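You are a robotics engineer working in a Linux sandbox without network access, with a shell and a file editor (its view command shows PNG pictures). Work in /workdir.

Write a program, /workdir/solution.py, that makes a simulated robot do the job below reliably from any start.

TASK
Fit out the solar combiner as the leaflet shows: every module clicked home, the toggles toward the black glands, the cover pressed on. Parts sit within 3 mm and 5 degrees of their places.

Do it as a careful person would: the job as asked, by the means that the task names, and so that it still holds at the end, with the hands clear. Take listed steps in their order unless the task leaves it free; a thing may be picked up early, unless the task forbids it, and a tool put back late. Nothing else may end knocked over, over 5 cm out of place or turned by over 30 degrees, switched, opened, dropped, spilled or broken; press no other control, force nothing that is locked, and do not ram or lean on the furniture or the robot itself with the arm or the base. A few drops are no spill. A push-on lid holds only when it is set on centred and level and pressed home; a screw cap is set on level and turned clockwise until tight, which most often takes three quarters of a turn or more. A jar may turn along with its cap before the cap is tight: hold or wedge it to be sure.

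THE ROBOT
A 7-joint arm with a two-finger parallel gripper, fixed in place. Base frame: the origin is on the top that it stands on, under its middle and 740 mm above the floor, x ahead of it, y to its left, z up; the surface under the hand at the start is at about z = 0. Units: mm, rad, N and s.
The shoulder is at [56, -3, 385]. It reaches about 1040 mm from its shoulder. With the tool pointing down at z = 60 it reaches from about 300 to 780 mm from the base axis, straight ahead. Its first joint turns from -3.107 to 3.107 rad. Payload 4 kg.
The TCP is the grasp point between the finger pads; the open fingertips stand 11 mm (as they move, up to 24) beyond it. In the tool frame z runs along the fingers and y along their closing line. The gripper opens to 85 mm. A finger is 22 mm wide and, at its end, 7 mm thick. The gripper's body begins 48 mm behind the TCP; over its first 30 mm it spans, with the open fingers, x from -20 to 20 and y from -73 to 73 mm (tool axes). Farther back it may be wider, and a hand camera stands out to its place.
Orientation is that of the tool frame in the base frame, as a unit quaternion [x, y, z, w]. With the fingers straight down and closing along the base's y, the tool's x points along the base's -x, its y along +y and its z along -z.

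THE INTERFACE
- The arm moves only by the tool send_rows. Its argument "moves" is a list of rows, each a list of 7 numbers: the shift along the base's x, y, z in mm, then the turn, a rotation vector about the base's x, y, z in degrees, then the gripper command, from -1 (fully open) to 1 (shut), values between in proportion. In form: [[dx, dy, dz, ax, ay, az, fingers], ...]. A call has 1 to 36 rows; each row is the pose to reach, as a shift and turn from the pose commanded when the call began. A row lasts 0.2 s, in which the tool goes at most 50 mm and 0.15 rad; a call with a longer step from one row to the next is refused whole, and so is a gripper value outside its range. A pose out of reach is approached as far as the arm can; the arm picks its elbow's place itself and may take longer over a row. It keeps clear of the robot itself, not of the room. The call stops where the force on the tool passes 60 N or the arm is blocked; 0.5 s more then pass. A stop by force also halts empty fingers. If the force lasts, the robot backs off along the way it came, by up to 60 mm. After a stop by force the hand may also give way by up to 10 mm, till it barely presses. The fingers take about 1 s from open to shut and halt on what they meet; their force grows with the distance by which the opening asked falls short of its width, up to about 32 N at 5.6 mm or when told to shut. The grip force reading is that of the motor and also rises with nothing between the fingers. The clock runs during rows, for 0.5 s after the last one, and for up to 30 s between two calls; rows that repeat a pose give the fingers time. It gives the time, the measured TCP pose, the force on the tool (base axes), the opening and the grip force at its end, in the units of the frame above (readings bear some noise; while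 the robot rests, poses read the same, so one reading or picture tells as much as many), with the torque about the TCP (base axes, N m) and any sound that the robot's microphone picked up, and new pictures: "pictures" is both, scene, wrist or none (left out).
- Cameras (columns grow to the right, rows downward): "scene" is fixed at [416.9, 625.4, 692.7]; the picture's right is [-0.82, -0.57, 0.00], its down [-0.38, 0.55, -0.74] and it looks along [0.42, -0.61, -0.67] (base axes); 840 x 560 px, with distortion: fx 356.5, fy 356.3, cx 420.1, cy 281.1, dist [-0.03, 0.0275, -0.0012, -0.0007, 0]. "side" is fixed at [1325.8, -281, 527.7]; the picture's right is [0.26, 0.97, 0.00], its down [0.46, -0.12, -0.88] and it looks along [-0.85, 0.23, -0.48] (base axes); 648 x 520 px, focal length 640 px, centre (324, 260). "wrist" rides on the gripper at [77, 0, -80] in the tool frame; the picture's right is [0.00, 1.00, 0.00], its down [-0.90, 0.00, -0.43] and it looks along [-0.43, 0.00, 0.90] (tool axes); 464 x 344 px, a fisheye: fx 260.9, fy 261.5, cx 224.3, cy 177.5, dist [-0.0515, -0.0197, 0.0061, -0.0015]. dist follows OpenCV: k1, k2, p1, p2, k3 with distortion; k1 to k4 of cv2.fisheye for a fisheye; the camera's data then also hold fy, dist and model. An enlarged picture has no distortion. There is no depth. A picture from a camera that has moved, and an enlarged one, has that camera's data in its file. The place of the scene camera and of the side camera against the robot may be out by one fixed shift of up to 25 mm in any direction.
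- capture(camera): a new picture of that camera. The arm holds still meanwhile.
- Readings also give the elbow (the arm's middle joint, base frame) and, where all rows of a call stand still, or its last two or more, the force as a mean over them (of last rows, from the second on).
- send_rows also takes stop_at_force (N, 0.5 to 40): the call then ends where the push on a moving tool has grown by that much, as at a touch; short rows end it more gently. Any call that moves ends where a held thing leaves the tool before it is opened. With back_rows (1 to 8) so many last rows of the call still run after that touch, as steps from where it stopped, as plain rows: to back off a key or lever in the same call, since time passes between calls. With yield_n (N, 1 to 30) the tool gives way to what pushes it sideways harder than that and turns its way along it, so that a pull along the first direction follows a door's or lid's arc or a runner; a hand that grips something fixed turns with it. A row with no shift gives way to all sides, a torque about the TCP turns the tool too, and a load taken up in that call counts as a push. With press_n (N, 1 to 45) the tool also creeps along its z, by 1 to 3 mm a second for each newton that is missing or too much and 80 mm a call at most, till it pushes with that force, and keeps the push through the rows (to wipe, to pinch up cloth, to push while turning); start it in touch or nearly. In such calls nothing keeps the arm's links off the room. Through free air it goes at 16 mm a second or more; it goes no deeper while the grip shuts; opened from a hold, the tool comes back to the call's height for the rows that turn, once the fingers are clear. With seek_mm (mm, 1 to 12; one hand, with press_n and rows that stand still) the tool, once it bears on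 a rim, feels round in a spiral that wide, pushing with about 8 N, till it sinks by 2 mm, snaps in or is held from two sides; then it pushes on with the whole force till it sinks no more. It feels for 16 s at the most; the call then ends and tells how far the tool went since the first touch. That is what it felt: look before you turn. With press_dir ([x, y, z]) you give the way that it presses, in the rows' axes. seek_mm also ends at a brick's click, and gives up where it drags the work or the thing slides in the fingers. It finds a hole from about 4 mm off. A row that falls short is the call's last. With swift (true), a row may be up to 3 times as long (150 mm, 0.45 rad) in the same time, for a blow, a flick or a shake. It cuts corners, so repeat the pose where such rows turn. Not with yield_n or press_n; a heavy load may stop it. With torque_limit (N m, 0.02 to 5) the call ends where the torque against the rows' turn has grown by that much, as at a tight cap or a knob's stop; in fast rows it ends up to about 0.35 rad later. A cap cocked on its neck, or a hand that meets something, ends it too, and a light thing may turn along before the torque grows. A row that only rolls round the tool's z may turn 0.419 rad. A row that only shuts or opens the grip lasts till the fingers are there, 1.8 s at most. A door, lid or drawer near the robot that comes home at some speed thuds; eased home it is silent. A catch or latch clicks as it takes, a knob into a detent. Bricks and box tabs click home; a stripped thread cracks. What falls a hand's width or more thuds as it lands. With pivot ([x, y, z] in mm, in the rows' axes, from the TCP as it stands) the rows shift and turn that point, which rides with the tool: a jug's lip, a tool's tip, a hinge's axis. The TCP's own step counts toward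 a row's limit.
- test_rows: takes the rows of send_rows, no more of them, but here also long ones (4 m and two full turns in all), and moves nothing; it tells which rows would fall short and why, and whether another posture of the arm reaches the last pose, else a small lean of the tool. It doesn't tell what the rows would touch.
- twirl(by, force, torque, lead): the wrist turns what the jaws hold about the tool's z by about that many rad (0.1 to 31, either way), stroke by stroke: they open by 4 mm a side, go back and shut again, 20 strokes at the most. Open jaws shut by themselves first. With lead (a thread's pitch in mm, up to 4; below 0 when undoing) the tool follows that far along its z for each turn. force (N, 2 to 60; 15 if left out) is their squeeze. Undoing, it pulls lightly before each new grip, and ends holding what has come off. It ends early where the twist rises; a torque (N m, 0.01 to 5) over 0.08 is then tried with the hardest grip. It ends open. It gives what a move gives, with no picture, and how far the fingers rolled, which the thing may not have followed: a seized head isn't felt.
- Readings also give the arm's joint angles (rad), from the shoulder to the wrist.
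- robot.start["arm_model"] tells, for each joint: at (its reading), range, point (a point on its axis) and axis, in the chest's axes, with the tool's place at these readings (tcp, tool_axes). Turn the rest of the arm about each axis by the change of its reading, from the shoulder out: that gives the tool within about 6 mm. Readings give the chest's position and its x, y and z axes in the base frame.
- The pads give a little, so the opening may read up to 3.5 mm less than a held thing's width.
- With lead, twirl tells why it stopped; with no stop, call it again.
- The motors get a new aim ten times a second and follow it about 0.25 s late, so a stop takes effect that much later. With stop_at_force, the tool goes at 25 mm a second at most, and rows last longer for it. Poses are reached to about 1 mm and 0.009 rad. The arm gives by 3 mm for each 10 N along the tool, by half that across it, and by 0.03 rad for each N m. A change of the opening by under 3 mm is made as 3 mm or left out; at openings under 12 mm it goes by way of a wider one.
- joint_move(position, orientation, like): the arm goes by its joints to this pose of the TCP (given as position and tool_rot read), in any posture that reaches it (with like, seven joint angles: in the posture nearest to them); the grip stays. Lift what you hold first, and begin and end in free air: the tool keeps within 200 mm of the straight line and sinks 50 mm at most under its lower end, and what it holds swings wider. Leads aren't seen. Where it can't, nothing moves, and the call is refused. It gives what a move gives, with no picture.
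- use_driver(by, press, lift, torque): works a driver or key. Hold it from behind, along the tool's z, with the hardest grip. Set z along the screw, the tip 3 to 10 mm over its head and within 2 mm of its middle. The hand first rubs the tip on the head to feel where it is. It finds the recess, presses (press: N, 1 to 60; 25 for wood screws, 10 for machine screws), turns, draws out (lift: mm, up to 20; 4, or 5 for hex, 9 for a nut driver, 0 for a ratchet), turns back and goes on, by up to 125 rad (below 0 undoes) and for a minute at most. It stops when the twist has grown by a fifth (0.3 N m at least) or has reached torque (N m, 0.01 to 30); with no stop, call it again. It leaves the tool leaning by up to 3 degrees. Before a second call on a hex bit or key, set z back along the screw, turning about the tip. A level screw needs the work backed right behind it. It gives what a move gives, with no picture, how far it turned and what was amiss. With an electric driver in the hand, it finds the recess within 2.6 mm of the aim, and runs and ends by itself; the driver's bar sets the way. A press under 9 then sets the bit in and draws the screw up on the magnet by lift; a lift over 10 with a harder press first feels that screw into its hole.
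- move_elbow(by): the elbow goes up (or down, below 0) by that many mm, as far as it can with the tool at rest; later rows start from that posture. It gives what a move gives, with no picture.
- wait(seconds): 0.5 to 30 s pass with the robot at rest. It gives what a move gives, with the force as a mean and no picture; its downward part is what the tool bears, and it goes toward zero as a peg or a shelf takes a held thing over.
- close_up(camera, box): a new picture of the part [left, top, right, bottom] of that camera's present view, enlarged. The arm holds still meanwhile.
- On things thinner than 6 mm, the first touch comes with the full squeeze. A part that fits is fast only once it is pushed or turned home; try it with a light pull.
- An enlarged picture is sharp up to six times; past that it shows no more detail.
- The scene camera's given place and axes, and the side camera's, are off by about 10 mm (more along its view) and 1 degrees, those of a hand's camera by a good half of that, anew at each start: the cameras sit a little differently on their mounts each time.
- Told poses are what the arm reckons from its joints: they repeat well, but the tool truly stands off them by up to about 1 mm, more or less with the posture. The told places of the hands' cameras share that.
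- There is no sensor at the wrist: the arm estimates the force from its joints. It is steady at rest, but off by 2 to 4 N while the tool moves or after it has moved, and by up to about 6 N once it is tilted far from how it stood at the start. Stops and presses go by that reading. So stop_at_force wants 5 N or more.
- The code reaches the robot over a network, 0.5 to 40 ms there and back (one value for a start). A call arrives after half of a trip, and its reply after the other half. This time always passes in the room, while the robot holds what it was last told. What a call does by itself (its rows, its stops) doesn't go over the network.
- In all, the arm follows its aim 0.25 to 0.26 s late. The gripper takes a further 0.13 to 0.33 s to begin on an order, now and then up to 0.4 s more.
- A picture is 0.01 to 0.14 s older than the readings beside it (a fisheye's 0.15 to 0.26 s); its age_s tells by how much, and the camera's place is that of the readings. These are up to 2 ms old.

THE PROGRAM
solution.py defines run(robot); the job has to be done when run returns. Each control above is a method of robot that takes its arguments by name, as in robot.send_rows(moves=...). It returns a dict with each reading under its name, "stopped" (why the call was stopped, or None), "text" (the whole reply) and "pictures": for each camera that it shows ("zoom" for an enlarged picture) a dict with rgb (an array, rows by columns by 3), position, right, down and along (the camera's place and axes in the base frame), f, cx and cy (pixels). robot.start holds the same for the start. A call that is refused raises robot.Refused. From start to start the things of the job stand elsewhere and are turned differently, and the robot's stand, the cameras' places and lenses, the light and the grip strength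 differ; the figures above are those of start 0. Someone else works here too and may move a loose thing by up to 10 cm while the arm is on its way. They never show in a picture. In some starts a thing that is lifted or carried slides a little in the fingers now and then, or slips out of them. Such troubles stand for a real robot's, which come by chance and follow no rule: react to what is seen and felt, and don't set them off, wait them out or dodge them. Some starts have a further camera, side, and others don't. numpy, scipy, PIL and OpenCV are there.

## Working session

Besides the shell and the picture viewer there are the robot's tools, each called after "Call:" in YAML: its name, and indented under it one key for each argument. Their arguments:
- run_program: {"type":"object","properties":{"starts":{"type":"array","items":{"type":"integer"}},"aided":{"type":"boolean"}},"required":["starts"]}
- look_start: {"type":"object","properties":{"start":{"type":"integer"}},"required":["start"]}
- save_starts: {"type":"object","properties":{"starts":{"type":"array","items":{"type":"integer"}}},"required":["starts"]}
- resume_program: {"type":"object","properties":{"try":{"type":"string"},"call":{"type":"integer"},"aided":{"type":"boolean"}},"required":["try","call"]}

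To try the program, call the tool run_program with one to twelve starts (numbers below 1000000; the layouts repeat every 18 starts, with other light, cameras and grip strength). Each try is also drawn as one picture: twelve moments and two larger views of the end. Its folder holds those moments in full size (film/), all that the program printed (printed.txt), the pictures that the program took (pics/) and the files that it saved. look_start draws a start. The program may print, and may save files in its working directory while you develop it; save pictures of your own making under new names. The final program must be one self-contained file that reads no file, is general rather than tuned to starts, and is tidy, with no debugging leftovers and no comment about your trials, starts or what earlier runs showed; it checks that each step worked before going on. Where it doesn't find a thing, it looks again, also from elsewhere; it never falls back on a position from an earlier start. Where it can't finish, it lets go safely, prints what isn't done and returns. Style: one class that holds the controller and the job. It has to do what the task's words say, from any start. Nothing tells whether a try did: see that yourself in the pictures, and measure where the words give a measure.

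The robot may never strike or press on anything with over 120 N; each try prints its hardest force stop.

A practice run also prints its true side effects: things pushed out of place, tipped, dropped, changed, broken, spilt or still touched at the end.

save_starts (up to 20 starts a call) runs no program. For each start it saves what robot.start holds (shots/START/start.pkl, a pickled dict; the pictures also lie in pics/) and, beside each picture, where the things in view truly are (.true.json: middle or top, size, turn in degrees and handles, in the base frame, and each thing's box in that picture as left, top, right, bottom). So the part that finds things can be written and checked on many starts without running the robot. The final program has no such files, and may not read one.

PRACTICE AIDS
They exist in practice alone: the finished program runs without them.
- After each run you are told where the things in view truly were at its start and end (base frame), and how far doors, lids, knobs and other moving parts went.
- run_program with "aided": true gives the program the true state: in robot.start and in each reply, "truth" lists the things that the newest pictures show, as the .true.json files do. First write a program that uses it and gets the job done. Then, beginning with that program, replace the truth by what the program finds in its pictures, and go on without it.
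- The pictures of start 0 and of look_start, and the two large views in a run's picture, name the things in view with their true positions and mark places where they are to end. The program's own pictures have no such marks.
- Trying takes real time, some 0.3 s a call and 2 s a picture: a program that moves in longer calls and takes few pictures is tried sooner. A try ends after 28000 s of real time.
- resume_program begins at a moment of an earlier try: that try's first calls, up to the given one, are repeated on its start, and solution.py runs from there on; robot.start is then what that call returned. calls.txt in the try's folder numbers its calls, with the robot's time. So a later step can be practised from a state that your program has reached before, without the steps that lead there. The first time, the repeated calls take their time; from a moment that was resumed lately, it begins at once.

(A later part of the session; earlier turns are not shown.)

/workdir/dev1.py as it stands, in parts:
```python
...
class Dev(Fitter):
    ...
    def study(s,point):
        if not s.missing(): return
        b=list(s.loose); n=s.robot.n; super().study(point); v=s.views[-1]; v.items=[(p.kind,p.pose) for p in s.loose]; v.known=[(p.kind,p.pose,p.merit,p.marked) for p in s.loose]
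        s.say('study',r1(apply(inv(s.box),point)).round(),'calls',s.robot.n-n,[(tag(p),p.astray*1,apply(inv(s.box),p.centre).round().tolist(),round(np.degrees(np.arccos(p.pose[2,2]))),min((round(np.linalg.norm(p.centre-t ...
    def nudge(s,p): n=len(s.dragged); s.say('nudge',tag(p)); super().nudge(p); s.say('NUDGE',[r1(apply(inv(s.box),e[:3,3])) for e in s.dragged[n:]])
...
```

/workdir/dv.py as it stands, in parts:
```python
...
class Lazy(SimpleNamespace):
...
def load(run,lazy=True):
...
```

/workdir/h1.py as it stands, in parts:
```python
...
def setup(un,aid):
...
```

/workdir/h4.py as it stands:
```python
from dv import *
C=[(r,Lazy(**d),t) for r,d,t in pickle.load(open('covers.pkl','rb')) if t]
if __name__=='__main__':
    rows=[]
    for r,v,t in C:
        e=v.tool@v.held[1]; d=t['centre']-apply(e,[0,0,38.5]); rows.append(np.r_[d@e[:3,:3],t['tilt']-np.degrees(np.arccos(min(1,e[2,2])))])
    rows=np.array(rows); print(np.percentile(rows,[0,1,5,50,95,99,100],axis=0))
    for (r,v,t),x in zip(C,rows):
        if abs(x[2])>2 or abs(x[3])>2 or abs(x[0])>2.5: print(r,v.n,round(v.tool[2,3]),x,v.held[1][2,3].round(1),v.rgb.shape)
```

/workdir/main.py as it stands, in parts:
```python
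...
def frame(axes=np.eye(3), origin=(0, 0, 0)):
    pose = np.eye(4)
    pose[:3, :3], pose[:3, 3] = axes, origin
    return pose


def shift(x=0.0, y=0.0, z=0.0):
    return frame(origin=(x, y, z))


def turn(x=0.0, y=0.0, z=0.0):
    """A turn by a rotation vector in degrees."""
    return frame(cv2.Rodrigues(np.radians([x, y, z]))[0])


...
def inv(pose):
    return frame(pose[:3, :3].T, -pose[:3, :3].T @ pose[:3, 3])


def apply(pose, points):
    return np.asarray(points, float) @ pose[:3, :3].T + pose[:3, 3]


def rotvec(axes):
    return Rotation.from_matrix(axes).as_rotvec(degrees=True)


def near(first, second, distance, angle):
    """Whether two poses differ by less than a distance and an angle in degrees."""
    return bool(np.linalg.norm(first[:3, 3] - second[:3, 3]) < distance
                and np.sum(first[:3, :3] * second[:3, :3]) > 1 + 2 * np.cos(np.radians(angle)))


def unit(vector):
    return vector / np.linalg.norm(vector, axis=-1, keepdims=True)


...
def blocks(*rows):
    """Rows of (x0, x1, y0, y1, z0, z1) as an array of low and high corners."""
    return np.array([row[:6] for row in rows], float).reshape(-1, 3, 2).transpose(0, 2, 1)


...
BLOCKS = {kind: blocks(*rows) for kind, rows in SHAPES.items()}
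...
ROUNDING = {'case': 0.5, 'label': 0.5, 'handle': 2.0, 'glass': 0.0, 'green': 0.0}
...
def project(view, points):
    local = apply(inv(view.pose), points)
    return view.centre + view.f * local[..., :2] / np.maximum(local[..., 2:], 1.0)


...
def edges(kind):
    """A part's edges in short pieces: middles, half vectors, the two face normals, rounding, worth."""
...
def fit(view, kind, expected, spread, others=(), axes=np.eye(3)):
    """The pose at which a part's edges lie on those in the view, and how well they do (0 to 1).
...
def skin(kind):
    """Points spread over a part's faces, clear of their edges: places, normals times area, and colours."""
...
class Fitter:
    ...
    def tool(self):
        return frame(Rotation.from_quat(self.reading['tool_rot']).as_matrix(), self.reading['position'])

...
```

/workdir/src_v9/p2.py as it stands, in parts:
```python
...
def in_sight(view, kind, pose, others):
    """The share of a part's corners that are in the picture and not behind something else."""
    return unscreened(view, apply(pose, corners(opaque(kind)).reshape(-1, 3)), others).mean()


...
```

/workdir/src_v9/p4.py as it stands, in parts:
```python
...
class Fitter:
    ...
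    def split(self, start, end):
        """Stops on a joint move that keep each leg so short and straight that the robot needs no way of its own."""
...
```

View /workdir/v/a.png

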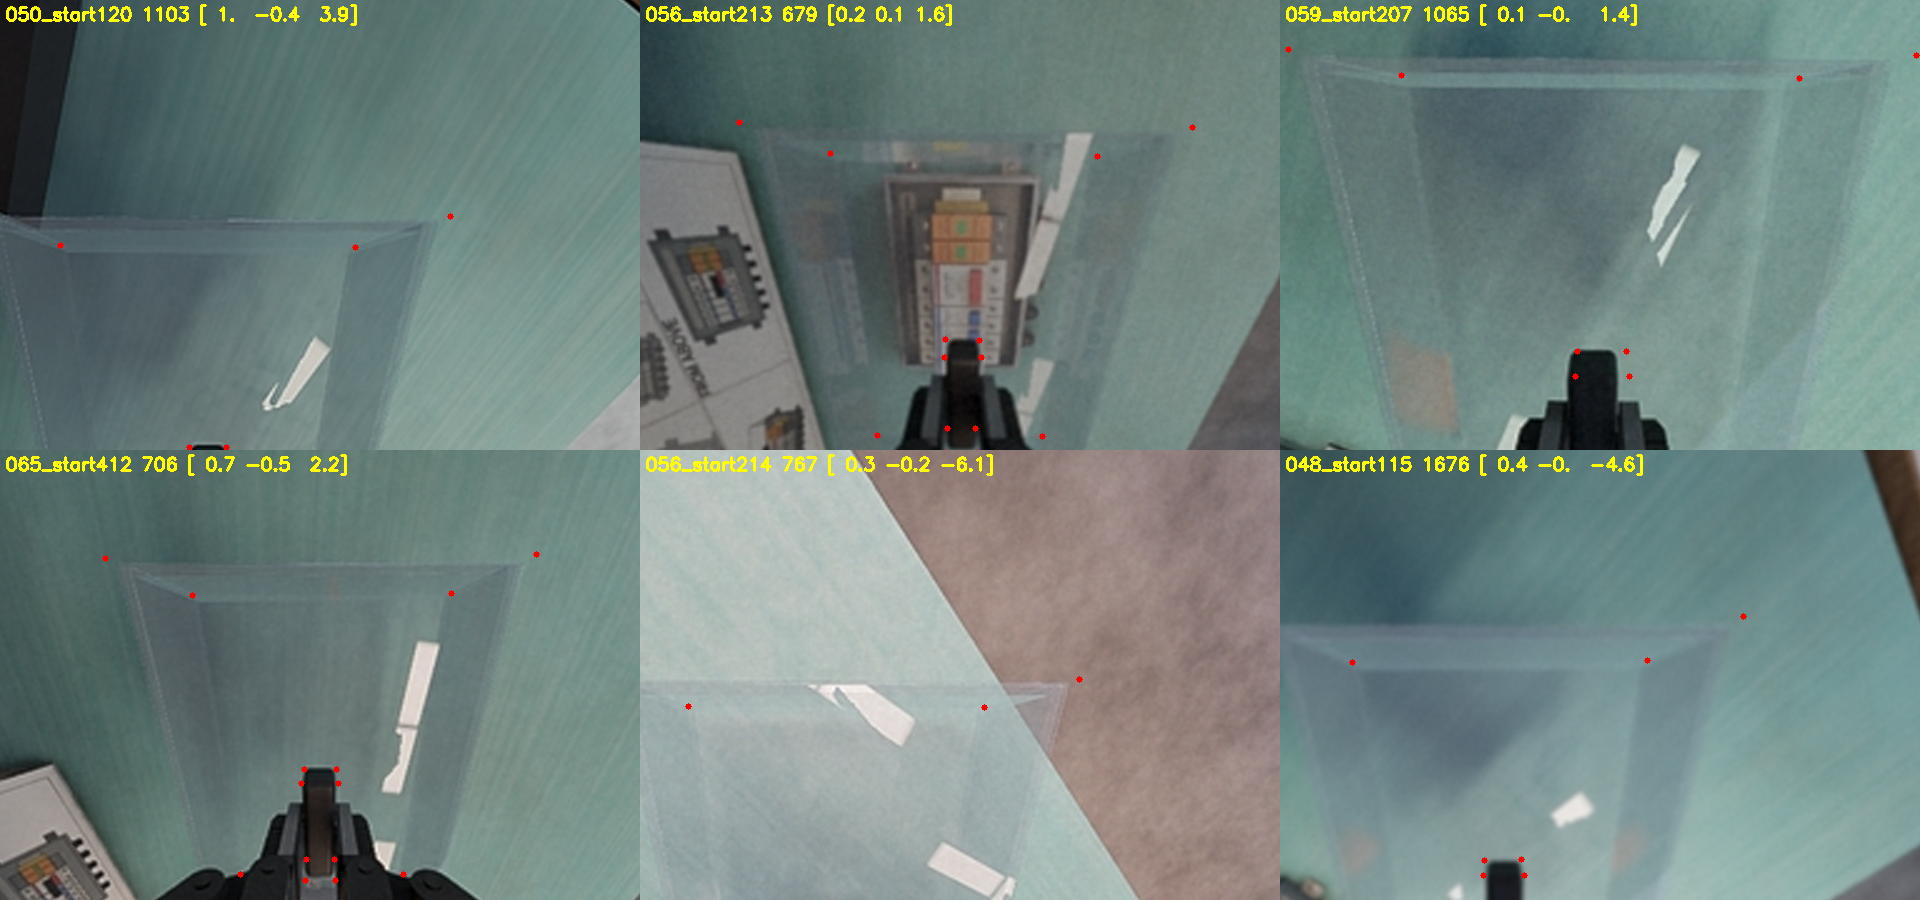

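```bash
cd /workdir; cat > h8.py <<'EOF'
from h4 import *
R=pickle.load(open('h5.pkl','rb'))
def rect(v,e,z,step=0.25):
    X,Y=np.meshgrid(np.arange(110,-20,-step),np.arange(-80,80,step),indexing='ij')
    if apply(inv(e),v.pose[:3,3])[0]<0: X=-X; Y=-Y
    px=project(v,apply(e,np.stack([X,Y,X*0+z],-1))).astype(np.float32)
    return cv2.remap(v.image,px,None,cv2.INTER_LINEAR,borderMode=cv2.BORDER_REPLICATE)
outs=[]
for name,sel in (('still',[r for r in R if 0.5<r[1][2]<2.5 and r[2]<1 and C[r[0]][1].tool[2,3]>150 and not C[r[0]][0].endswith(('t56','t105'))]),('slid',[r for r in R if r[1][2]<-3 and r[2]<2 and C[r[0]][1].tool[2,3]>150])):
    acc=0
    for r in sel:
        run,v,t=C[r[0]]; h=v.held[1]; e=v.tool@frame(np.round(h[:3,:3]),[0,0,89.5])@shift(*r[1])
        im=rect(v,e,63); g=np.hypot(np.linalg.norm(cv2.Sobel(im,-1,1,0,ksize=3),axis=2),np.linalg.norm(cv2.Sobel(im,-1,0,1,ksize=3),axis=2))
        acc=acc+np.sqrt(np.minimum(g,20))
    acc/=len(sel); print(name,len(sel),'camera in cover',apply(inv(e),v.pose[:3,3]))
    px=acc[:,240:400].mean(1); py=acc[100:200].mean(0)
    from scipy.signal import find_peaks
    print(' x peaks',[(110-k*.25,round(px[k],2)) for k in find_peaks(px,prominence=.08)[0]]); print(' y peaks',[(-80+k*.25,round(py[k],2)) for k in find_peaks(py,prominence=.08)[0]])
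    outs.append(np.clip((acc-acc.min())/(np.ptp(acc))*300,0,255).astype(np.uint8))
cv2.imwrite('v/a.png',np.hstack(outs))
EOF
python3 h8.py | sed 's/np.float[0-9]*//g'
```

```text
still 156 camera in cover [-71.39   0.23 169.05]
 x peaks [((96.75), (3.81)), ((93.75), (3.59)), ((86.25), (3.32)), ((73.75), (3.16)), ((55.5), (3.16)), ((24.75), (3.56)), ((14.0), (3.46)), ((8.0), (3.49)), ((2.25), (3.63))]
 y peaks [((-74.75), (2.52)), ((-64.0), (3.45)), ((-60.75), (3.25)), ((-40.5), (3.37)), ((-28.75), (3.2)), ((-23.0), (3.22)), ((-11.75), (3.16)), ((-0.75), (3.21)), ((22.75), (3.0)), ((41.25), (2.74)), ((43.75), (2.7)), ((60.5), (3.1)), ((65.25), (3.6)), ((79.5), (2.65))]
slid 27 camera in cover [-71.41   1.42 176.66]
 x peaks [((109.5), (2.63)), ((96.75), (3.81)), ((94.25), (3.78)), ((88.5), (3.3)), ((85.5), (3.56)), ((81.25), (3.36)), ((78.75), (3.26)), ((72.75), (3.4)), ((61.75), (3.33)), ((53.0), (3.45)), ((25.25), (3.75)), ((16.25), (3.68)), ((-1.0), (3.62))]
 y peaks [((-74.25), (2.41)), ((-64.5), (3.38)), ((-62.25), (3.19)), ((-42.75), (3.06)), ((-39.25), (3.16)), ((-30.75), (3.45)), ((-24.25), (3.31)), ((-21.5), (3.38)), ((-19.0), (3.41)), ((-7.5), (3.38)), ((-2.25), (3.43)), ((13.75), (3.28)), ((17.75), (3.34)), ((21.5), (3.45)), ((24.25), (3.26)), ((25.75), (3.36)), ((27.75), (3.41)), ((29.75), (3.32)), ((41.5), (3.13)), ((52.75), (2.37)), ((61.0), (3.24)), ((62.75), (3.11)), ((64.75), (3.28)), ((69.25), (2.42)), ((71.0), (2.38)), ((74.25), (2.42)), ((76.75), (2.51)), ((79.5), (2.55))]
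```

View /workdir/v/a.png

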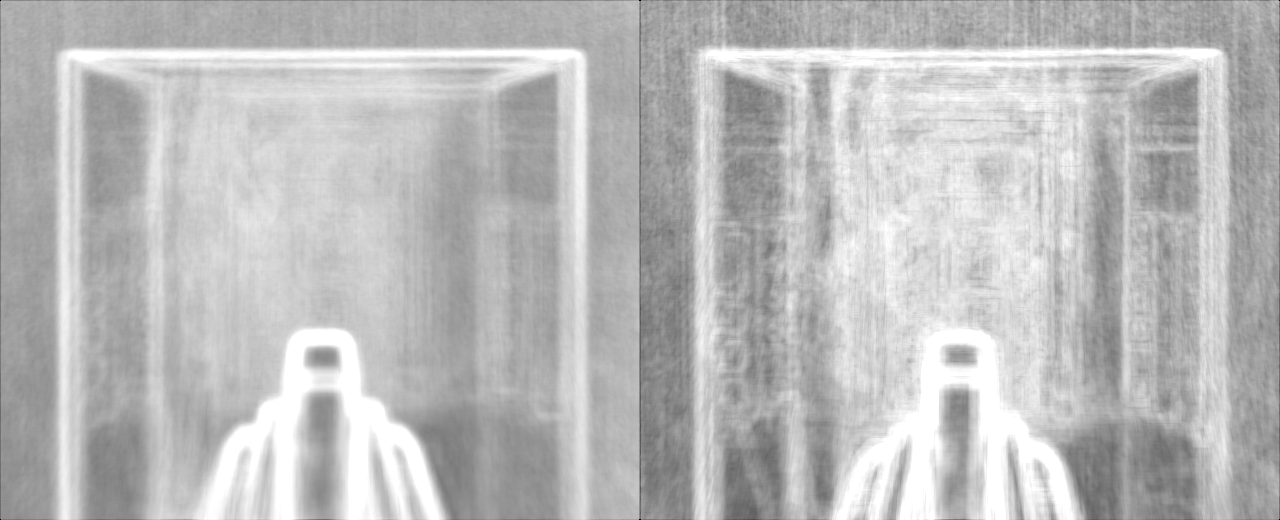

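```bash
cd /workdir; grep -n '63\|cover' src/p1.py src/p2.py src/p3.py src/p4.py | cut -c1-170; cat build.sh; cat > h9.py <<'EOF'
from dv import *
out=[]
for f in sorted(glob.glob('runs/*/log.pkl')):
    run=f.split('/')[1]
    if int(run[:3])<48: continue
    try: L=load(run)
    except Exception as e: continue
    n=0
    for v in L['views']:
        if getattr(v,'held',None) or not getattr(v,'truth',None) or not getattr(v,'known',None): continue
        t=[x for x in v.truth if 'cover' in x['name'] and x['tilt']==0 and x['centre'][2]<41]
        k=[k for k in v.known if k[0]=='cover']
        if t and k and np.linalg.norm(k[0][1][:2,3]-t[0]['centre'][:2])<10 and in_sight(v,'cover',k[0][1],[])>0.9:
            d=np.linalg.norm(v.pose[:3,3]-t[0]['centre'])
            if d<300 or n%3==0: out.append((run,{k:x for k,x in v.__dict__.items() if k not in('maps','truth','items')},t[0],L['box']))
            n+=1
print(len(out),len({o[0] for o in out}))
pickle.dump(out,open('covers2.pkl','wb'))
EOF
python3 h9.py
```

```text
src/p1.py:1:"""Fits out the solar combiner: breakers, isolator, surge base, cartridges, end stop and cover.
src/p1.py:117:    'cover': [(-98, 98, -68, 68, 0, 63, 'glass'), (-25, 25, -7, 7, 63, 77, 'handle')],
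src/p1.py:122:COVER_SHELL = blocks(*pair(-98, 98, 65, 68, 0, 63), (-98, -95, -68, 68, 0, 63), (95, 98, -68, 68, 0, 63),
src/p1.py:123:                     (-98, 98, -68, 68, 60, 63))
src/p2.py:10:                'cartridge': EITHER_WAY, 'end stop': EITHER_WAY, 'cover': ('upright',)}
src/p2.py:12:                   'dark': ('surge base', 'cover')}
src/p2.py:127:        level = point[2] if kind == 'cover' else height(kind, rest)
src/p2.py:328:def covering(view, screens):
src/p2.py:329:    covered = np.zeros(view.size[::-1], np.uint8)
src/p2.py:331:        outline(view, parts, pose, covered)
src/p2.py:332:    return covered
src/p2.py:384:            around = shown & ~own & (abs(points - (0, 0, 63)) < (38, 20, 1)).all(1)
src/p2.py:414:        level, span, ring = (70, 24, 6) if kind == 'cover' else (25, 40, 0)
src/p2.py:416:                        range(0, 180, 6) if kind == 'cover' else range(0, 360, 12), ring)
src/p2.py:454:    """Whether two parts take up the same room; the cover is hollow, so another part may lie under it."""
src/p2.py:455:    return clearance(*(placed(COVER_SHELL, part.pose) if part.kind == 'cover' != other.kind else bulk(part)
src/p2.py:486:            covered = covering(view, view.screens + others)
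src/p2.py:488:            pixel, depth = thickest(view, patch > cv2.dilate(tried | covered, np.ones((3, 3))))
src/p2.py:491:            free = {name: value * (covered == 0) for name, value in votes.items()}
src/p2.py:523:    explained, screens = covering(view, view.screens), [solid(part) for part in known]
src/p2.py:595:            if kind == 'cover' and pose[2, :3] @ axes[:, 2] < 0.6:
src/p2.py:602:            votes = np.bincount(np.clip(cells, 0, 63) @ [4096, 64, 1], worth, 64 ** 3).astype(np.float32)
src/p3.py:11:                 'cartridge': ((3.5, 0, 24.5), 45), 'end stop': ((7.5, 0, 25.7), 45), 'cover': ((0, 0, 65), 14)}
src/p3.py:23:    'cover': [(1, (0, 0, 72), 14, 63), (0, (0, 0, 72), 50, 63)],
src/p3.py:66:    rests = RESTS_TO_TRY[kind] if kind in (*ONE_WAY_ROUND, 'cover') else RESTS
src/p4.py:6:         ('end stop', shift(72.5, 0, 7.3)), ('cover', shift(0, 0, 25.2))]
src/p4.py:7:FIRST_TOUCH = {'cartridge': 6, 'cover': 6}
src/p4.py:361:            self.note(self.look(point, 150 if part.kind == 'cover' else 95, 270, sight), suspect=part)
#!/bin/sh
cat src/p[0-9].py > main.py
484 48
```

```bash
cd /workdir; sed -n 1,100p src/p3.py; cat > h10.py <<'EOF'
from dv import *
C=[(r,Lazy(**d),t,b) for r,d,t,b in pickle.load(open('covers2.pkl','rb'))]
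def tp(t): return shift(*t['centre'][:2],0)@turn(z=t['yaw'])
if __name__=='__main__':
    rows=[]
    for k,(r,v,t,b) in enumerate(C):
        e=apply(inv(tp(t)),v.pose[:3,3])-[0,0,70]; d=np.linalg.norm(e); rows.append((np.hypot(*e[:2])/d*v.f/d,abs(e[1])>abs(e[0]),k))
    ims=[]
    for side in (True,False):
        for _,_,k in sorted([r for r in rows if r[1]==side],reverse=True)[:24:8]:
            r,v,t,b=C[k]; c=project(v,apply(tp(t),[0,0,66])); s=v.f/np.linalg.norm(v.pose[:3,3]-apply(tp(t),[0,0,66])); z=6/s
            a=cv2.warpAffine(v.rgb[...,::-1].copy(),np.array([[z,0,250-z*c[0]],[0,z,200-z*c[1]]]),(500,400),flags=cv2.INTER_CUBIC)
            for zz,col in ((57.4,(0,255,0)),(63,(0,0,255)),(77,(255,0,0))):
                for p in project(v,apply(tp(t),[(x,y,zz) for x in (-25,25) for y in (-7,7)])): cv2.circle(a,tuple(((p-c)*z+[250,200]).astype(int)),2,col,-1)
            ims.append(a)
    cv2.imwrite('v/a.png',np.vstack([np.hstack(ims[k:k+3]) for k in (0,3)]))
EOF
python3 h10.py
```

```text
# ---------------------------------------------------------------- grips

CARRY_HEIGHT = 100.0
STANDOFF = 45.0
LIFT = 50.0
TURNS_LEFT = {'upright': 0, 'left': 1, 'right': 1, 'front': 1, 'back': 1, 'over': 2}

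# The grip in which a part is pushed home: where the fingertips end, and the width between them.
FITTING_GRIPS = {'breaker': ((3.5, 0, 47), 45), 'isolator': ((0, 0, 47), 45), 'surge base': ((0, 0, 24), 80),
                 'cartridge': ((3.5, 0, 24.5), 45), 'end stop': ((7.5, 0, 25.7), 45), 'cover': ((0, 0, 65), 14)}

# Other places to grip a part: the axis of closing, the middle, the width and the lowest z for the fingers.
ZONES = {
    'breaker': [(1, (0, 0, 55), 45, 44), (0, (0, 0, 42), 17.6, -99), (1, (0, 0, 26), 80, -99),
                (2, (0, 36, 22), 44, -99), (2, (0, -36, 22), 44, -99)],
    'isolator': [(1, (0, 0, 55), 45, 44), (0, (0, 0, 42), 35.6, -99), (1, (0, 0, 26), 80, -99),
                 (2, (0, 36, 22), 44, -99), (2, (0, -36, 22), 44, -99)],
    'surge base': [(1, (0, 0, 24), 80, -99), (0, (0, 0, 15), 35.6, -99), (2, (0, 31, 22), 44, -99),
                   (2, (0, -31, 22), 44, -99)],
    'cartridge': [(1, (0, 0, 23), 45, -99), (0, (0, 0, 23), 17.7, -99), (2, (0, 0, 21), 42, -99)],
    'end stop': [(1, (0, 0, 20), 45, -99), (0, (0, 0, 20), 9, -99), (2, (0, 0, 19), 28, -99)],
    'cover': [(1, (0, 0, 72), 14, 63), (0, (0, 0, 72), 50, 63)],
}


def grip_at(tips, along, closing, width):
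    """A grip as the tool's pose in the part's frame and the width between the fingers."""
    axes = np.c_[np.cross(closing, along), closing, along]
    return SimpleNamespace(pose=frame(axes, tips - along * fingertip(width)), width=width)


def fitting_grips(kind):
    tips, width = FITTING_GRIPS[kind]
    return [grip_at(np.array(tips), -UP, np.array([0, side, 0]), width) for side in (-1, 1)]


@lru_cache(maxsize=None)
def carrying_grips(kind, rest, new_rest):
    """Grips for taking a part off the table in one rest and putting it back in another, best first."""
    ups = [np.rint(RESTS[name][2, :3]) for name in (rest, new_rest)]
    body, found = placed(BLOCKS[kind], np.eye(4)), []
    for rank, (axis, centre, width, floor) in enumerate(ZONES[kind]):
        closing = np.eye(3)[axis]
        if any(up[axis] for up in ups):
            continue
        for angle in np.arange(-65, 66, 5):
            along = turn(*(closing * angle))[:3, :3] @ -ups[0]
            tilt = max(np.degrees(np.arccos(min(-along @ up, 1))) for up in ups)
            if tilt > 65.5:
                continue
            across = 11 * np.cross(closing, along)
            for depth in (9, 1, -7):
                tips = centre + depth * along
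                for up, level in [(UP, floor + 0.7)] + [(up, (corners(BLOCKS[kind]) @ up).min()) for up in ups]:
                    tips = tips + up * max(0, level + 1.5 + abs(across @ up) - tips @ up)
                grips = [grip_at(tips, along, side * closing, width) for side in (-1, 1)]
                if clearance(placed(fingers(width + 1, width + 5), grips[0].pose), body) > 0:
                    found += [(tilt + 20 * rank, grip) for grip in grips]
                    break
    return [grip for _, grip in sorted(found, key=lambda item: item[0])]


def rests_for(kind, grip, margin):
    """The rests in which a part can be set down from a grip, the handiest first."""
    rests = RESTS_TO_TRY[kind] if kind in (*ONE_WAY_ROUND, 'cover') else RESTS
    tools = {rest: resting(kind, rest, 0, (0, 0)) @ grip.pose for rest in rests}
    return [rest for rest, tool in tools.items()
            if tool[2, 2] < -0.38 and clearance(placed(fingers(grip.width, grip.width), tool), TABLE) >= margin]


def any_grips(kind, pose, obstacles, margin):
    """Grips wherever the fingers find room on a part, however it lies; steep, firm and balanced ones first."""
    down, faces, rated = -pose[2, :3], BLOCKS[kind][~np.isin(COLOURS[kind], ('glass', *MARKS))], []
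    pad = np.array(list(itertools.product(np.arange(-10, 11, 2.5), np.arange(-18.75, 0, 2.5))))
    step = np.linalg.norm(middle(kind) - faces[:, 0].min(0)) / 18
    places = step * np.array(list(itertools.product(range(-15, 16), np.arange(-12, 9, 0.6))))
    for (rank, (axis, centre, width, _)), angle in itertools.product(enumerate(ZONES[kind]), range(-60, 61, 12)):
        closing = np.eye(3)[axis]
        along = turn(*(closing * angle))[:3, :3] @ unit(down - closing * down[axis] + 1e-9)
        if along @ down < 0.45:
            continue
        plane = np.array([np.cross(closing, along), along])
        points = centre + (places[:, None] + pad) @ plane
        touch, blocked = ([inside(points + side * closing * (width / 2 + gap), faces) for side in (-1, 1)]
                          for gap in (-0.5, 1.5))
        for place, held, free in zip(places, np.all(touch, axis=0), ~np.any(blocked, axis=(0, 2))):
            if free and held.sum() >= 4:
                arm = centre + (place + pad[held].mean(0)) @ plane - middle(kind)
                cost = (np.degrees(np.arccos(min(along @ down, 1))) + 8 * rank - 12 * np.sqrt(min(held.sum(), 40))
                        + abs(np.cross(arm, down) @ closing) + 0.3 * np.linalg.norm(arm))
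                rated.append((cost, centre + place @ plane, along, closing, width))
    body = placed(BLOCKS[kind], pose)
    nearby = np.r_[TABLE, obstacles[[clearance(block[None], body, 90) < 90 for block in obstacles]]]
    for _, tips, along, closing, width in sorted(rated, key=lambda item: item[0]):
        grips = [grip_at(tips, along, side * closing, width) for side in (-1, 1)]
        hand = placed(fingers(width + 1, width + 5), pose @ grips[0].pose)
        if clearance(hand, nearby, margin + 1) >= margin and clearance(hand, body, 1) > 0:
            for grip in grips:
                if clearance(placed(HAND_BODY, pose @ grip.pose), nearby, 9) > margin + 4:
```

View /workdir/v/a.png

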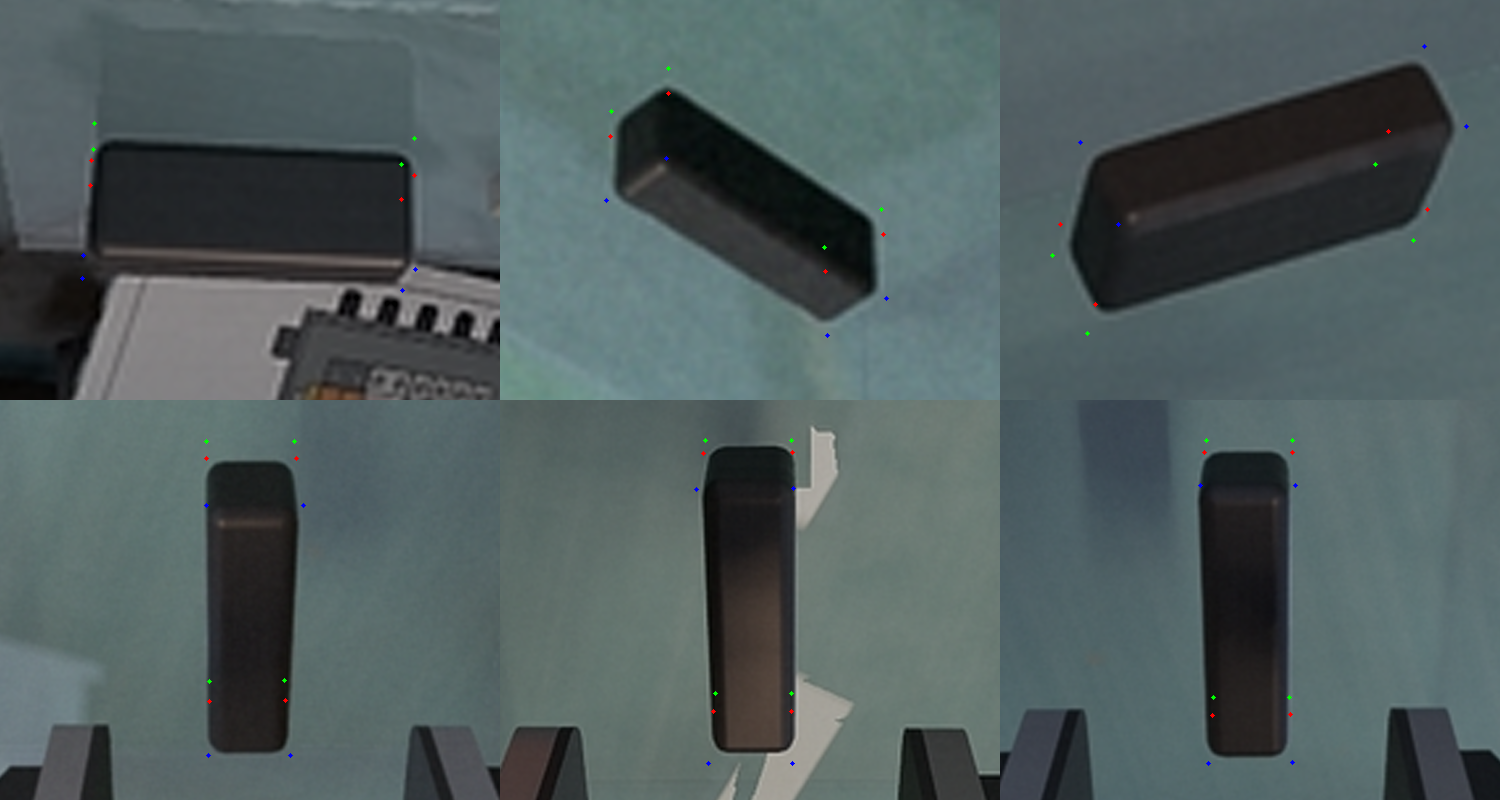

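```bash
cd /workdir; cat > h11.py <<'EOF'
from h10 import *
import main,sys
from multiprocessing import Pool
def setm(gt,hb,rg=0.0):
    main.BLOCKS['cover'][:]=blocks((-98,98,-68,68,0,gt),(-25,25,-7,7,hb,77)); main.ROUNDING['glass']=rg
    edges.cache_clear(); skin.cache_clear()
def job(a):
    setm(*a); rows=[]
    for r,v,t,b in C[::2]:
        v=SimpleNamespace(**v.__dict__,image=v.image); e=tp(t); o=[(BLOCKS['box'],b)]
        p,m=fit(v,'cover',e@shift(1.5,-1.5)@turn(z=1.5),(3,3,1.0,0.2,0.2,4),o); d=inv(e)@p
        cam=apply(inv(e),v.pose[:3,3]); u=unit(cam[:2])
        rows.append([m,*d[:3,3],rotvec(d[:3,:3])[2],d[:2,3]@u,np.linalg.norm(cam)<260])
    rows=np.array(rows); n=rows[:,-1]>0
    return a,[(round(np.mean(x[:,0]),3),'z',round(x[:,3].mean(),2),'toward',round(x[:,5].mean(),2),'rms xy',np.sqrt((x[:,1:3]**2).mean(0)).round(2).tolist(),'yaw',round(x[:,4].std(),2)) for x in (rows[n],rows[~n])]
if __name__=='__main__':
    with Pool(2) as P:
        for a,r in P.imap(job,[(63,63),(61,61),(60,60),(59,59),(58,58),(57,57),(57.4,59),(57.4,60),(56,59),(59,59,1.0)]): print(a,str(r).replace('np.float64',''))
EOF
time python3 h11.py
```

```text
(63, 63) [((0.645), 'z', (-0.24), 'toward', (0.16), 'rms xy', [0.59, 0.82], 'yaw', (0.43)), ((0.651), 'z', (-0.4), 'toward', (0.36), 'rms xy', [0.79, 0.78], 'yaw', (0.9))]
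(61, 61) [((0.621), 'z', (-0.59), 'toward', (-0.31), 'rms xy', [0.75, 0.86], 'yaw', (0.62)), ((0.641), 'z', (-0.51), 'toward', (0.19), 'rms xy', [0.75, 0.69], 'yaw', (0.68))]
(60, 60) [((0.615), 'z', (-0.64), 'toward', (-0.08), 'rms xy', [0.99, 0.83], 'yaw', (0.44)), ((0.628), 'z', (-0.52), 'toward', (0.09), 'rms xy', [0.62, 0.66], 'yaw', (0.54))]
(59, 59) [((0.608), 'z', (-0.43), 'toward', (0.03), 'rms xy', [1.04, 0.8], 'yaw', (0.29)), ((0.618), 'z', (-0.4), 'toward', (-0.04), 'rms xy', [0.66, 0.71], 'yaw', (0.51))]
(58, 58) [((0.615), 'z', (-0.16), 'toward', (-0.5), 'rms xy', [1.22, 0.79], 'yaw', (0.28)), ((0.61), 'z', (-0.24), 'toward', (-0.13), 'rms xy', [0.7, 0.78], 'yaw', (0.52))]
(57, 57) [((0.628), 'z', (-0.18), 'toward', (-0.91), 'rms xy', [1.7, 0.81], 'yaw', (0.37)), ((0.604), 'z', (-0.13), 'toward', (-0.15), 'rms xy', [0.83, 0.88], 'yaw', (0.56))]
(57.4, 59) [((0.608), 'z', (-0.01), 'toward', (-0.04), 'rms xy', [0.79, 0.8], 'yaw', (0.31)), ((0.655), 'z', (-0.17), 'toward', (-0.01), 'rms xy', [0.68, 0.72], 'yaw', (0.45))]
(57.4, 60) [((0.628), 'z', (-0.05), 'toward', (0.04), 'rms xy', [0.6, 0.81], 'yaw', (0.28)), ((0.677), 'z', (-0.21), 'toward', (0.11), 'rms xy', [0.66, 0.68], 'yaw', (0.45))]
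(56, 59) [((0.613), 'z', (0.0), 'toward', (0.04), 'rms xy', [0.96, 0.85], 'yaw', (0.34)), ((0.648), 'z', (-0.02), 'toward', (-0.01), 'rms xy', [0.73, 0.68], 'yaw', (0.44))]
(59, 59, 1.0) [((0.603), 'z', (-0.19), 'toward', (-0.03), 'rms xy', [1.15, 0.79], 'yaw', (0.27)), ((0.62), 'z', (-0.27), 'toward', (0.02), 'rms xy', [0.66, 0.68], 'yaw', (0.49))]
real	0m30.284s
user	0m59.530s
sys	0m0.285s
```

```bash
cd /workdir; sed -i 's/for a,r in P.imap(job,.*\]):/for a,r in P.imap(job,eval(sys.argv[1])):/' h11.py; python3 h11.py '[(57.4,61),(57.4,62),(57.4,63),(58.4,61),(56.5,61),(58.4,60)]'
cat > h12.py <<'EOF'
from h4 import *
from h11 import setm
import sys
from multiprocessing import Pool
def job(k):
    r,v,t=C[k]; v=SimpleNamespace(**v.__dict__,image=v.image); axes=v.tool[:3,:3]
    h=v.held[1].copy()
    if abs(h[2,2])<0.999 or abs(h[0,3])>6: return None
    e=v.tool@frame(np.round(h[:3,:3]),[0,0,89.5]); true=(t['centre']-apply(e,[0,0,38.5]))@e[:3,:3]
    def off(p): d=inv(e)@p; return np.r_[apply(d,[0,0,38.5])-[0,0,38.5],rotvec(d[:3,:3])]
    lower=[shift(z=-s)@e for s in (0,6,12,18)]
    G=[fit(v,'cover',e,(0.5,0.4,0.3,0.15,0.3,0.15),axes=axes),*[fit(v,'cover',p,(0.5,0.5,2.5,0.3,0.3,0.3)) for p in lower[1:]],*[fit(v,'cover',p,(3,0.4,3,0.3,4,0.3),axes=axes) for p in lower]]
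    return k,true,t['tilt'],np.array([np.r_[m,off(p)] for p,m in G])
if __name__=='__main__':
  for a in eval(sys.argv[1]):
    setm(*a)
    with Pool(2) as P: R=[x for x in P.map(job,range(len(C))) if x]
    pickle.dump(R,open('h12.pkl','wb'))
    T=np.array([r[1] for r in R]); tilt=np.array([r[2] for r in R]); D=np.array([0,.08,.08,.08,.2,.2,.2,.2])
    G=np.array([r[3] for r in R]); b=(G[:,:,0]-D).argmax(1); est=G[np.arange(len(G)),b]
    still=(T[:,2]>-1)&(tilt<2); slid=T[:,2]<-2.5
    print(a,'still',still.sum(),'picked',np.bincount(b[still],minlength=8),'slid',slid.sum(),np.bincount(b[slid],minlength=8),'merit0',np.percentile(G[still,0,0],[0,5,50,95]))
    print('  err',np.percentile(est[:,3]-T[:,2],[0,1,5,50,95,99,100]),' free fit err z',np.percentile(G[still,4,3]-T[still,2],[0,5,50,95,100]),'merit',np.percentile(G[still,4,0],[0,5,50,95]))
EOF
python3 h12.py '[(57.4,60),(57.4,61),(57.4,63)]'
```

```text
(57.4, 61) [((0.652), 'z', (-0.13), 'toward', (0.18), 'rms xy', [0.61, 0.81], 'yaw', (0.26)), ((0.692), 'z', (-0.24), 'toward', (0.2), 'rms xy', [0.65, 0.71], 'yaw', (0.44))]
(57.4, 62) [((0.663), 'z', (-0.16), 'toward', (0.3), 'rms xy', [0.65, 0.81], 'yaw', (0.26)), ((0.694), 'z', (-0.26), 'toward', (0.27), 'rms xy', [0.65, 0.75], 'yaw', (0.45))]
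(57.4, 63) [((0.661), 'z', (-0.12), 'toward', (0.42), 'rms xy', [0.72, 0.82], 'yaw', (0.25)), ((0.684), 'z', (-0.26), 'toward', (0.31), 'rms xy', [0.68, 0.76], 'yaw', (0.47))]
(58.4, 61) [((0.664), 'z', (-0.27), 'toward', (0.07), 'rms xy', [0.52, 0.8], 'yaw', (0.29)), ((0.695), 'z', (-0.4), 'toward', (0.24), 'rms xy', [0.62, 0.72], 'yaw', (0.45))]
(56.5, 61) [((0.655), 'z', (-0.17), 'toward', (0.17), 'rms xy', [0.58, 0.83], 'yaw', (0.35)), ((0.69), 'z', (-0.18), 'toward', (0.22), 'rms xy', [0.68, 0.7], 'yaw', (0.46))]
(58.4, 60) [((0.639), 'z', (-0.24), 'toward', (-0.03), 'rms xy', [0.52, 0.8], 'yaw', (0.3)), ((0.679), 'z', (-0.37), 'toward', (0.13), 'rms xy', [0.62, 0.67], 'yaw', (0.47))]
(57.4, 60) still 477 picked [432   5   5   1  18  16   0   0] slid 49 [ 8 33  6  0  0  0  1  1] merit0 [0.25 0.35 0.58 0.69]
  err [-23.58  -7.67  -5.12  -1.53   0.     2.78   7.58]  free fit err z [-6.89 -5.93 -2.56 -0.28  1.88] merit [0.33 0.47 0.61 0.74]
(57.4, 61) still 477 picked [444   4   4   1  16   8   0   0] slid 49 [ 6 33  7  0  0  1  1  1] merit0 [0.26 0.37 0.59 0.69]
  err [-17.97  -8.12  -5.1   -1.5    0.     2.27   7.59]  free fit err z [-7.46 -6.11 -2.54 -0.35  1.93] merit [0.39 0.46 0.6  0.73]
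(57.4, 63) still 477 picked [443  28   3   1   1   1   0   0] slid 49 [ 4 30 12  2  0  0  1  0] merit0 [0.3  0.39 0.55 0.64]
  err [-17.14  -8.63  -6.75  -1.54  -0.12   1.08   3.76]  free fit err z [-7.53 -6.25 -2.17 -0.55  1.16] merit [0.39 0.45 0.59 0.69]
```

```bash
cd /workdir; sed -i 's/^    setm(\*a)$/    setm(*a[:2]); w=edges("cover")[5]; w[w<1]=a[2]/' h12.py; python3 h12.py '[(57.4,62,0.4),(57.4,62,1.0-1e-9),(57.4,62,20),(58.2,62,20),(56.6,62,20)]'
```

```text
(57.4, 62, 0.4) still 477 picked [435  34   2   0   2   4   0   0] slid 49 [ 1 26 17  2  0  1  1  1] merit0 [0.27 0.33 0.51 0.6 ]
  err [-13.94  -8.57  -7.74  -1.57  -0.23   0.71   7.48]  free fit err z [-7.48 -6.16 -2.29 -0.44  1.93] merit [0.37 0.42 0.56 0.65]
(57.4, 62, 0.999999999) still 477 picked [324 111  18   0   2  17   5   0] slid 49 [ 2 12 22  6  0  0  5  2] merit0 [0.23 0.27 0.45 0.57]
  err [-13.94 -10.81  -8.62  -2.43  -0.36   0.84   3.97]  free fit err z [-7.48 -6.16 -2.29 -0.44  1.93] merit [0.32 0.37 0.53 0.63]
(57.4, 62, 20) still 477 picked [142 220  51   0   2  46  16   0] slid 49 [ 2  7 22  7  0  0  8  3] merit0 [0.13 0.19 0.39 0.54]
  err [-14.56 -11.89 -10.79  -7.18  -0.65   0.71   3.97]  free fit err z [-7.48 -6.16 -2.29 -0.44  1.93] merit [0.25 0.3  0.49 0.64]
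(58.2, 62, 20) still 477 picked [167 190  66   0   2  32  20   0] slid 49 [ 2  8 16  9  0  0 10  4] merit0 [0.12 0.17 0.4  0.54]
  err [-18.8  -12.29 -11.31  -7.48  -0.65  -0.24   3.98]  free fit err z [-7.67 -5.64 -2.17 -0.66  1.15] merit [0.24 0.3  0.49 0.62]
(56.6, 62, 20) still 477 picked [140 229  33   2   4  54  15   0] slid 49 [ 4  7 18  6  0  1  9  4] merit0 [0.14 0.2  0.38 0.53]
  err [-21.75 -12.56 -10.04  -6.73  -0.67   1.58   3.97]  free fit err z [-7.56 -6.06 -2.57 -0.41  1.47] merit [0.26 0.29 0.49 0.65]
```

```bash
cd /workdir; cat > h13.py <<'EOF'
from h4 import *
from h11 import setm
from h1 import setup
import sys
from multiprocessing import Pool
# holds as sequences
H=[]
for r,v,t in C:
    h=v.held[1]
    if abs(h[2,2])<0.99 or abs(h[0,3])>9: continue
    if H and H[-1][-1][0]==r and v.n-H[-1][-1][1].n<7: H[-1].append((r,v,t))
    else: H.append([(r,v,t)])
H=[h for h in H if not h[0][0].endswith(('t56','t105'))]
for un,aid,seqs in (('071_start720','072_start720',((945,949,952),(991,995),(1034,1038),(1204,1208,1212),(1312,1315),(1354,))),('071_start721','072_start721',((767,771,774),(811,815),(903,907)))):
    F,view,held=setup(un,aid)
    for s in seqs:
        H.append([])
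        for n in s: v=view(n); v.held=('cover',held[-1]); H[-1].append((un,v,None))
def job(a):
    k,slides,tight,d1,d2=a; out=[]; nom=frame(np.round(H[k][0][1].held[1][:3,:3]),[0,0,89.5]); h=nom
    for i,(r,v,t) in enumerate(H[k]):
        v=SimpleNamespace(**{**v.__dict__,'image':v.image}); axes=v.tool[:3,:3]; e=v.tool@h
        lower=[shift(z=-s)@e for s in slides]
        G=[(0,fit(v,'cover',e,tight,axes=axes)),*[(d1,fit(v,'cover',p,(0.5,0.5,2.5,0.3,0.3,0.3))) for p in lower[1:]],*[(d2,fit(v,'cover',p,(3,0.4,3,0.3,4,0.3),axes=axes)) for p in lower]]
        d,(p,m)=max(G,key=lambda g:g[1][1]-g[0])
        if i==0 or d: h=inv(v.tool)@p
        e0=v.tool@nom
        true=(t['centre']-apply(e0,[0,0,38.5]))@e0[:3,:3] if t else np.array([0,0,1.5])
        est=apply(inv(nom)@h,[0,0,38.5])-[0,0,38.5]
        out.append([t is None,not near(inv(h),inv(nom),4,4),*true,t['tilt'] if t else 0,*est])
    return out
T=(0.5,0.4,0.3,0.15,0.3,0.15)
if __name__=='__main__':
  for model,*a in eval(sys.argv[1]):
    setm(*model)
    with Pool(2) as P: R=np.array([x for o in P.map(job,[(k,*a) for k in range(len(H))]) for x in o],float)
    un=R[:,0]>0; al=R[:,1]>0; still=~un&(R[:,4]>-1)&(R[:,5]<2); slid=~un&(R[:,4]<-3)
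    print(model,a,'false',al[still].sum(),'/',still.sum(),'720s',al[un].sum(),'/',un.sum(),'missed',(~al[slid]).sum(),'/',slid.sum(),'zerr',np.percentile((R[:,8]-R[:,4])[~un],[0,2,50,98,100]).round(1),'xerr',np.percentile((R[:,6]-R[:,2])[still],[0,2,50,98,100]).round(1))
EOF
python3 h13.py '[((63,63),(0,6,12,18),T,.08,.2),((63,63),(0,6),T,.08,.2),((58,62),(0,6),T,.08,.2),((58,61),(0,6),T,.08,.2),((58,62),(0,6),(0.7,0.5,1,0.2,0.5,0.2),.08,.2),((58,61),(0,6),(0.7,0.5,1,0.2,0.5,0.2),.08,.2),((63,63),(0,6),(0.7,0.5,1,0.2,0.5,0.2),.08,.2)]'
```

```text
(63, 63) [(0, 6, 12, 18), (0.5, 0.4, 0.3, 0.15, 0.3, 0.15), 0.08, 0.2] false 16 / 318 720s 4 / 20 missed 0 / 30 zerr [-15.2 -13.1  -1.9  -0.4   2.5] xerr [-4.5 -2.2 -0.5  2.2  3.8]
(63, 63) [(0, 6), (0.5, 0.4, 0.3, 0.15, 0.3, 0.15), 0.08, 0.2] false 9 / 318 720s 4 / 20 missed 0 / 30 zerr [-9.3 -7.1 -1.9 -0.4  2.5] xerr [-4.5 -2.2 -0.5  2.2  3.8]
(58, 62) [(0, 6), (0.5, 0.4, 0.3, 0.15, 0.3, 0.15), 0.08, 0.2] false 11 / 318 720s 4 / 20 missed 0 / 30 zerr [-8.6 -6.8 -1.7 -0.3  2.9] xerr [-2.7 -2.2 -0.4  2.2  3.8]
(58, 61) [(0, 6), (0.5, 0.4, 0.3, 0.15, 0.3, 0.15), 0.08, 0.2] false 5 / 318 720s 4 / 20 missed 0 / 30 zerr [-8.3 -5.5 -1.6 -0.2  2.9] xerr [-2.8 -2.2 -0.4  2.1  3.8]
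(58, 62) [(0, 6), (0.7, 0.5, 1, 0.2, 0.5, 0.2), 0.08, 0.2] false 11 / 318 720s 4 / 20 missed 0 / 30 zerr [-8.7 -6.7 -1.6 -0.1  2.9] xerr [-2.6 -2.2 -0.3  2.2  3.6]
(58, 61) [(0, 6), (0.7, 0.5, 1, 0.2, 0.5, 0.2), 0.08, 0.2] false 5 / 318 720s 4 / 20 missed 0 / 30 zerr [-8.3 -5.7 -1.5  0.1  2.9] xerr [-2.7 -2.2 -0.4  2.2  3.7]
(63, 63) [(0, 6), (0.7, 0.5, 1, 0.2, 0.5, 0.2), 0.08, 0.2] false 4 / 318 720s 4 / 20 missed 0 / 30 zerr [-8.6 -5.8 -2.1 -0.2  2.8] xerr [-4.4 -2.2 -0.6  2.3  3.7]
```

```bash
cd /workdir; cat > h14.py <<'EOF'
from h1 import *
rows=[]
for un,aid,ns in (('071_start720','072_start720',(945,949,952,991,995,1034,1038,1204,1208,1212,1312,1315)),('071_start721','072_start721',(767,771,774,811,815,903,907))):
    F,view,held=setup(un,aid)
    for n in ns:
        v=view(n); e=v.tool@shift(0,0,89.5)@turn(y=180)
        X,Y=np.meshgrid(np.r_[np.arange(104,88,-.25),np.arange(32,6,-.25)],np.r_[np.arange(-76,-52,.25),np.arange(-12,12,.25),np.arange(52,76,.25)],indexing='ij')
        s=np.sign(apply(inv(e),v.pose[:3,3])[0])
        im=cv2.remap(v.rgb[...,::-1].copy(),project(v,apply(e,np.stack([s*X,s*Y,X*0+58],-1))).astype(np.float32),None,cv2.INTER_CUBIC).astype(float)
        im=np.clip((im-np.median(im,axis=(0,1)))*3+128,0,255).astype(np.uint8)
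        for y in (32,256): im[::4,y]=(0,0,255)
        im[24,::4]=(0,0,255); im[64+28,::4]=(0,0,255)
        cv2.putText(im,str(n),(3,160),0,.6,(0,255,255),2); rows.append(cv2.copyMakeBorder(im,2,2,2,2,0))
rows+=[rows[0]*0]
cv2.imwrite('v/a.png',np.vstack([np.hstack(rows[k:k+5]) for k in range(0,20,5)]))
EOF
python3 h14.py
```

```text
(no output)
```

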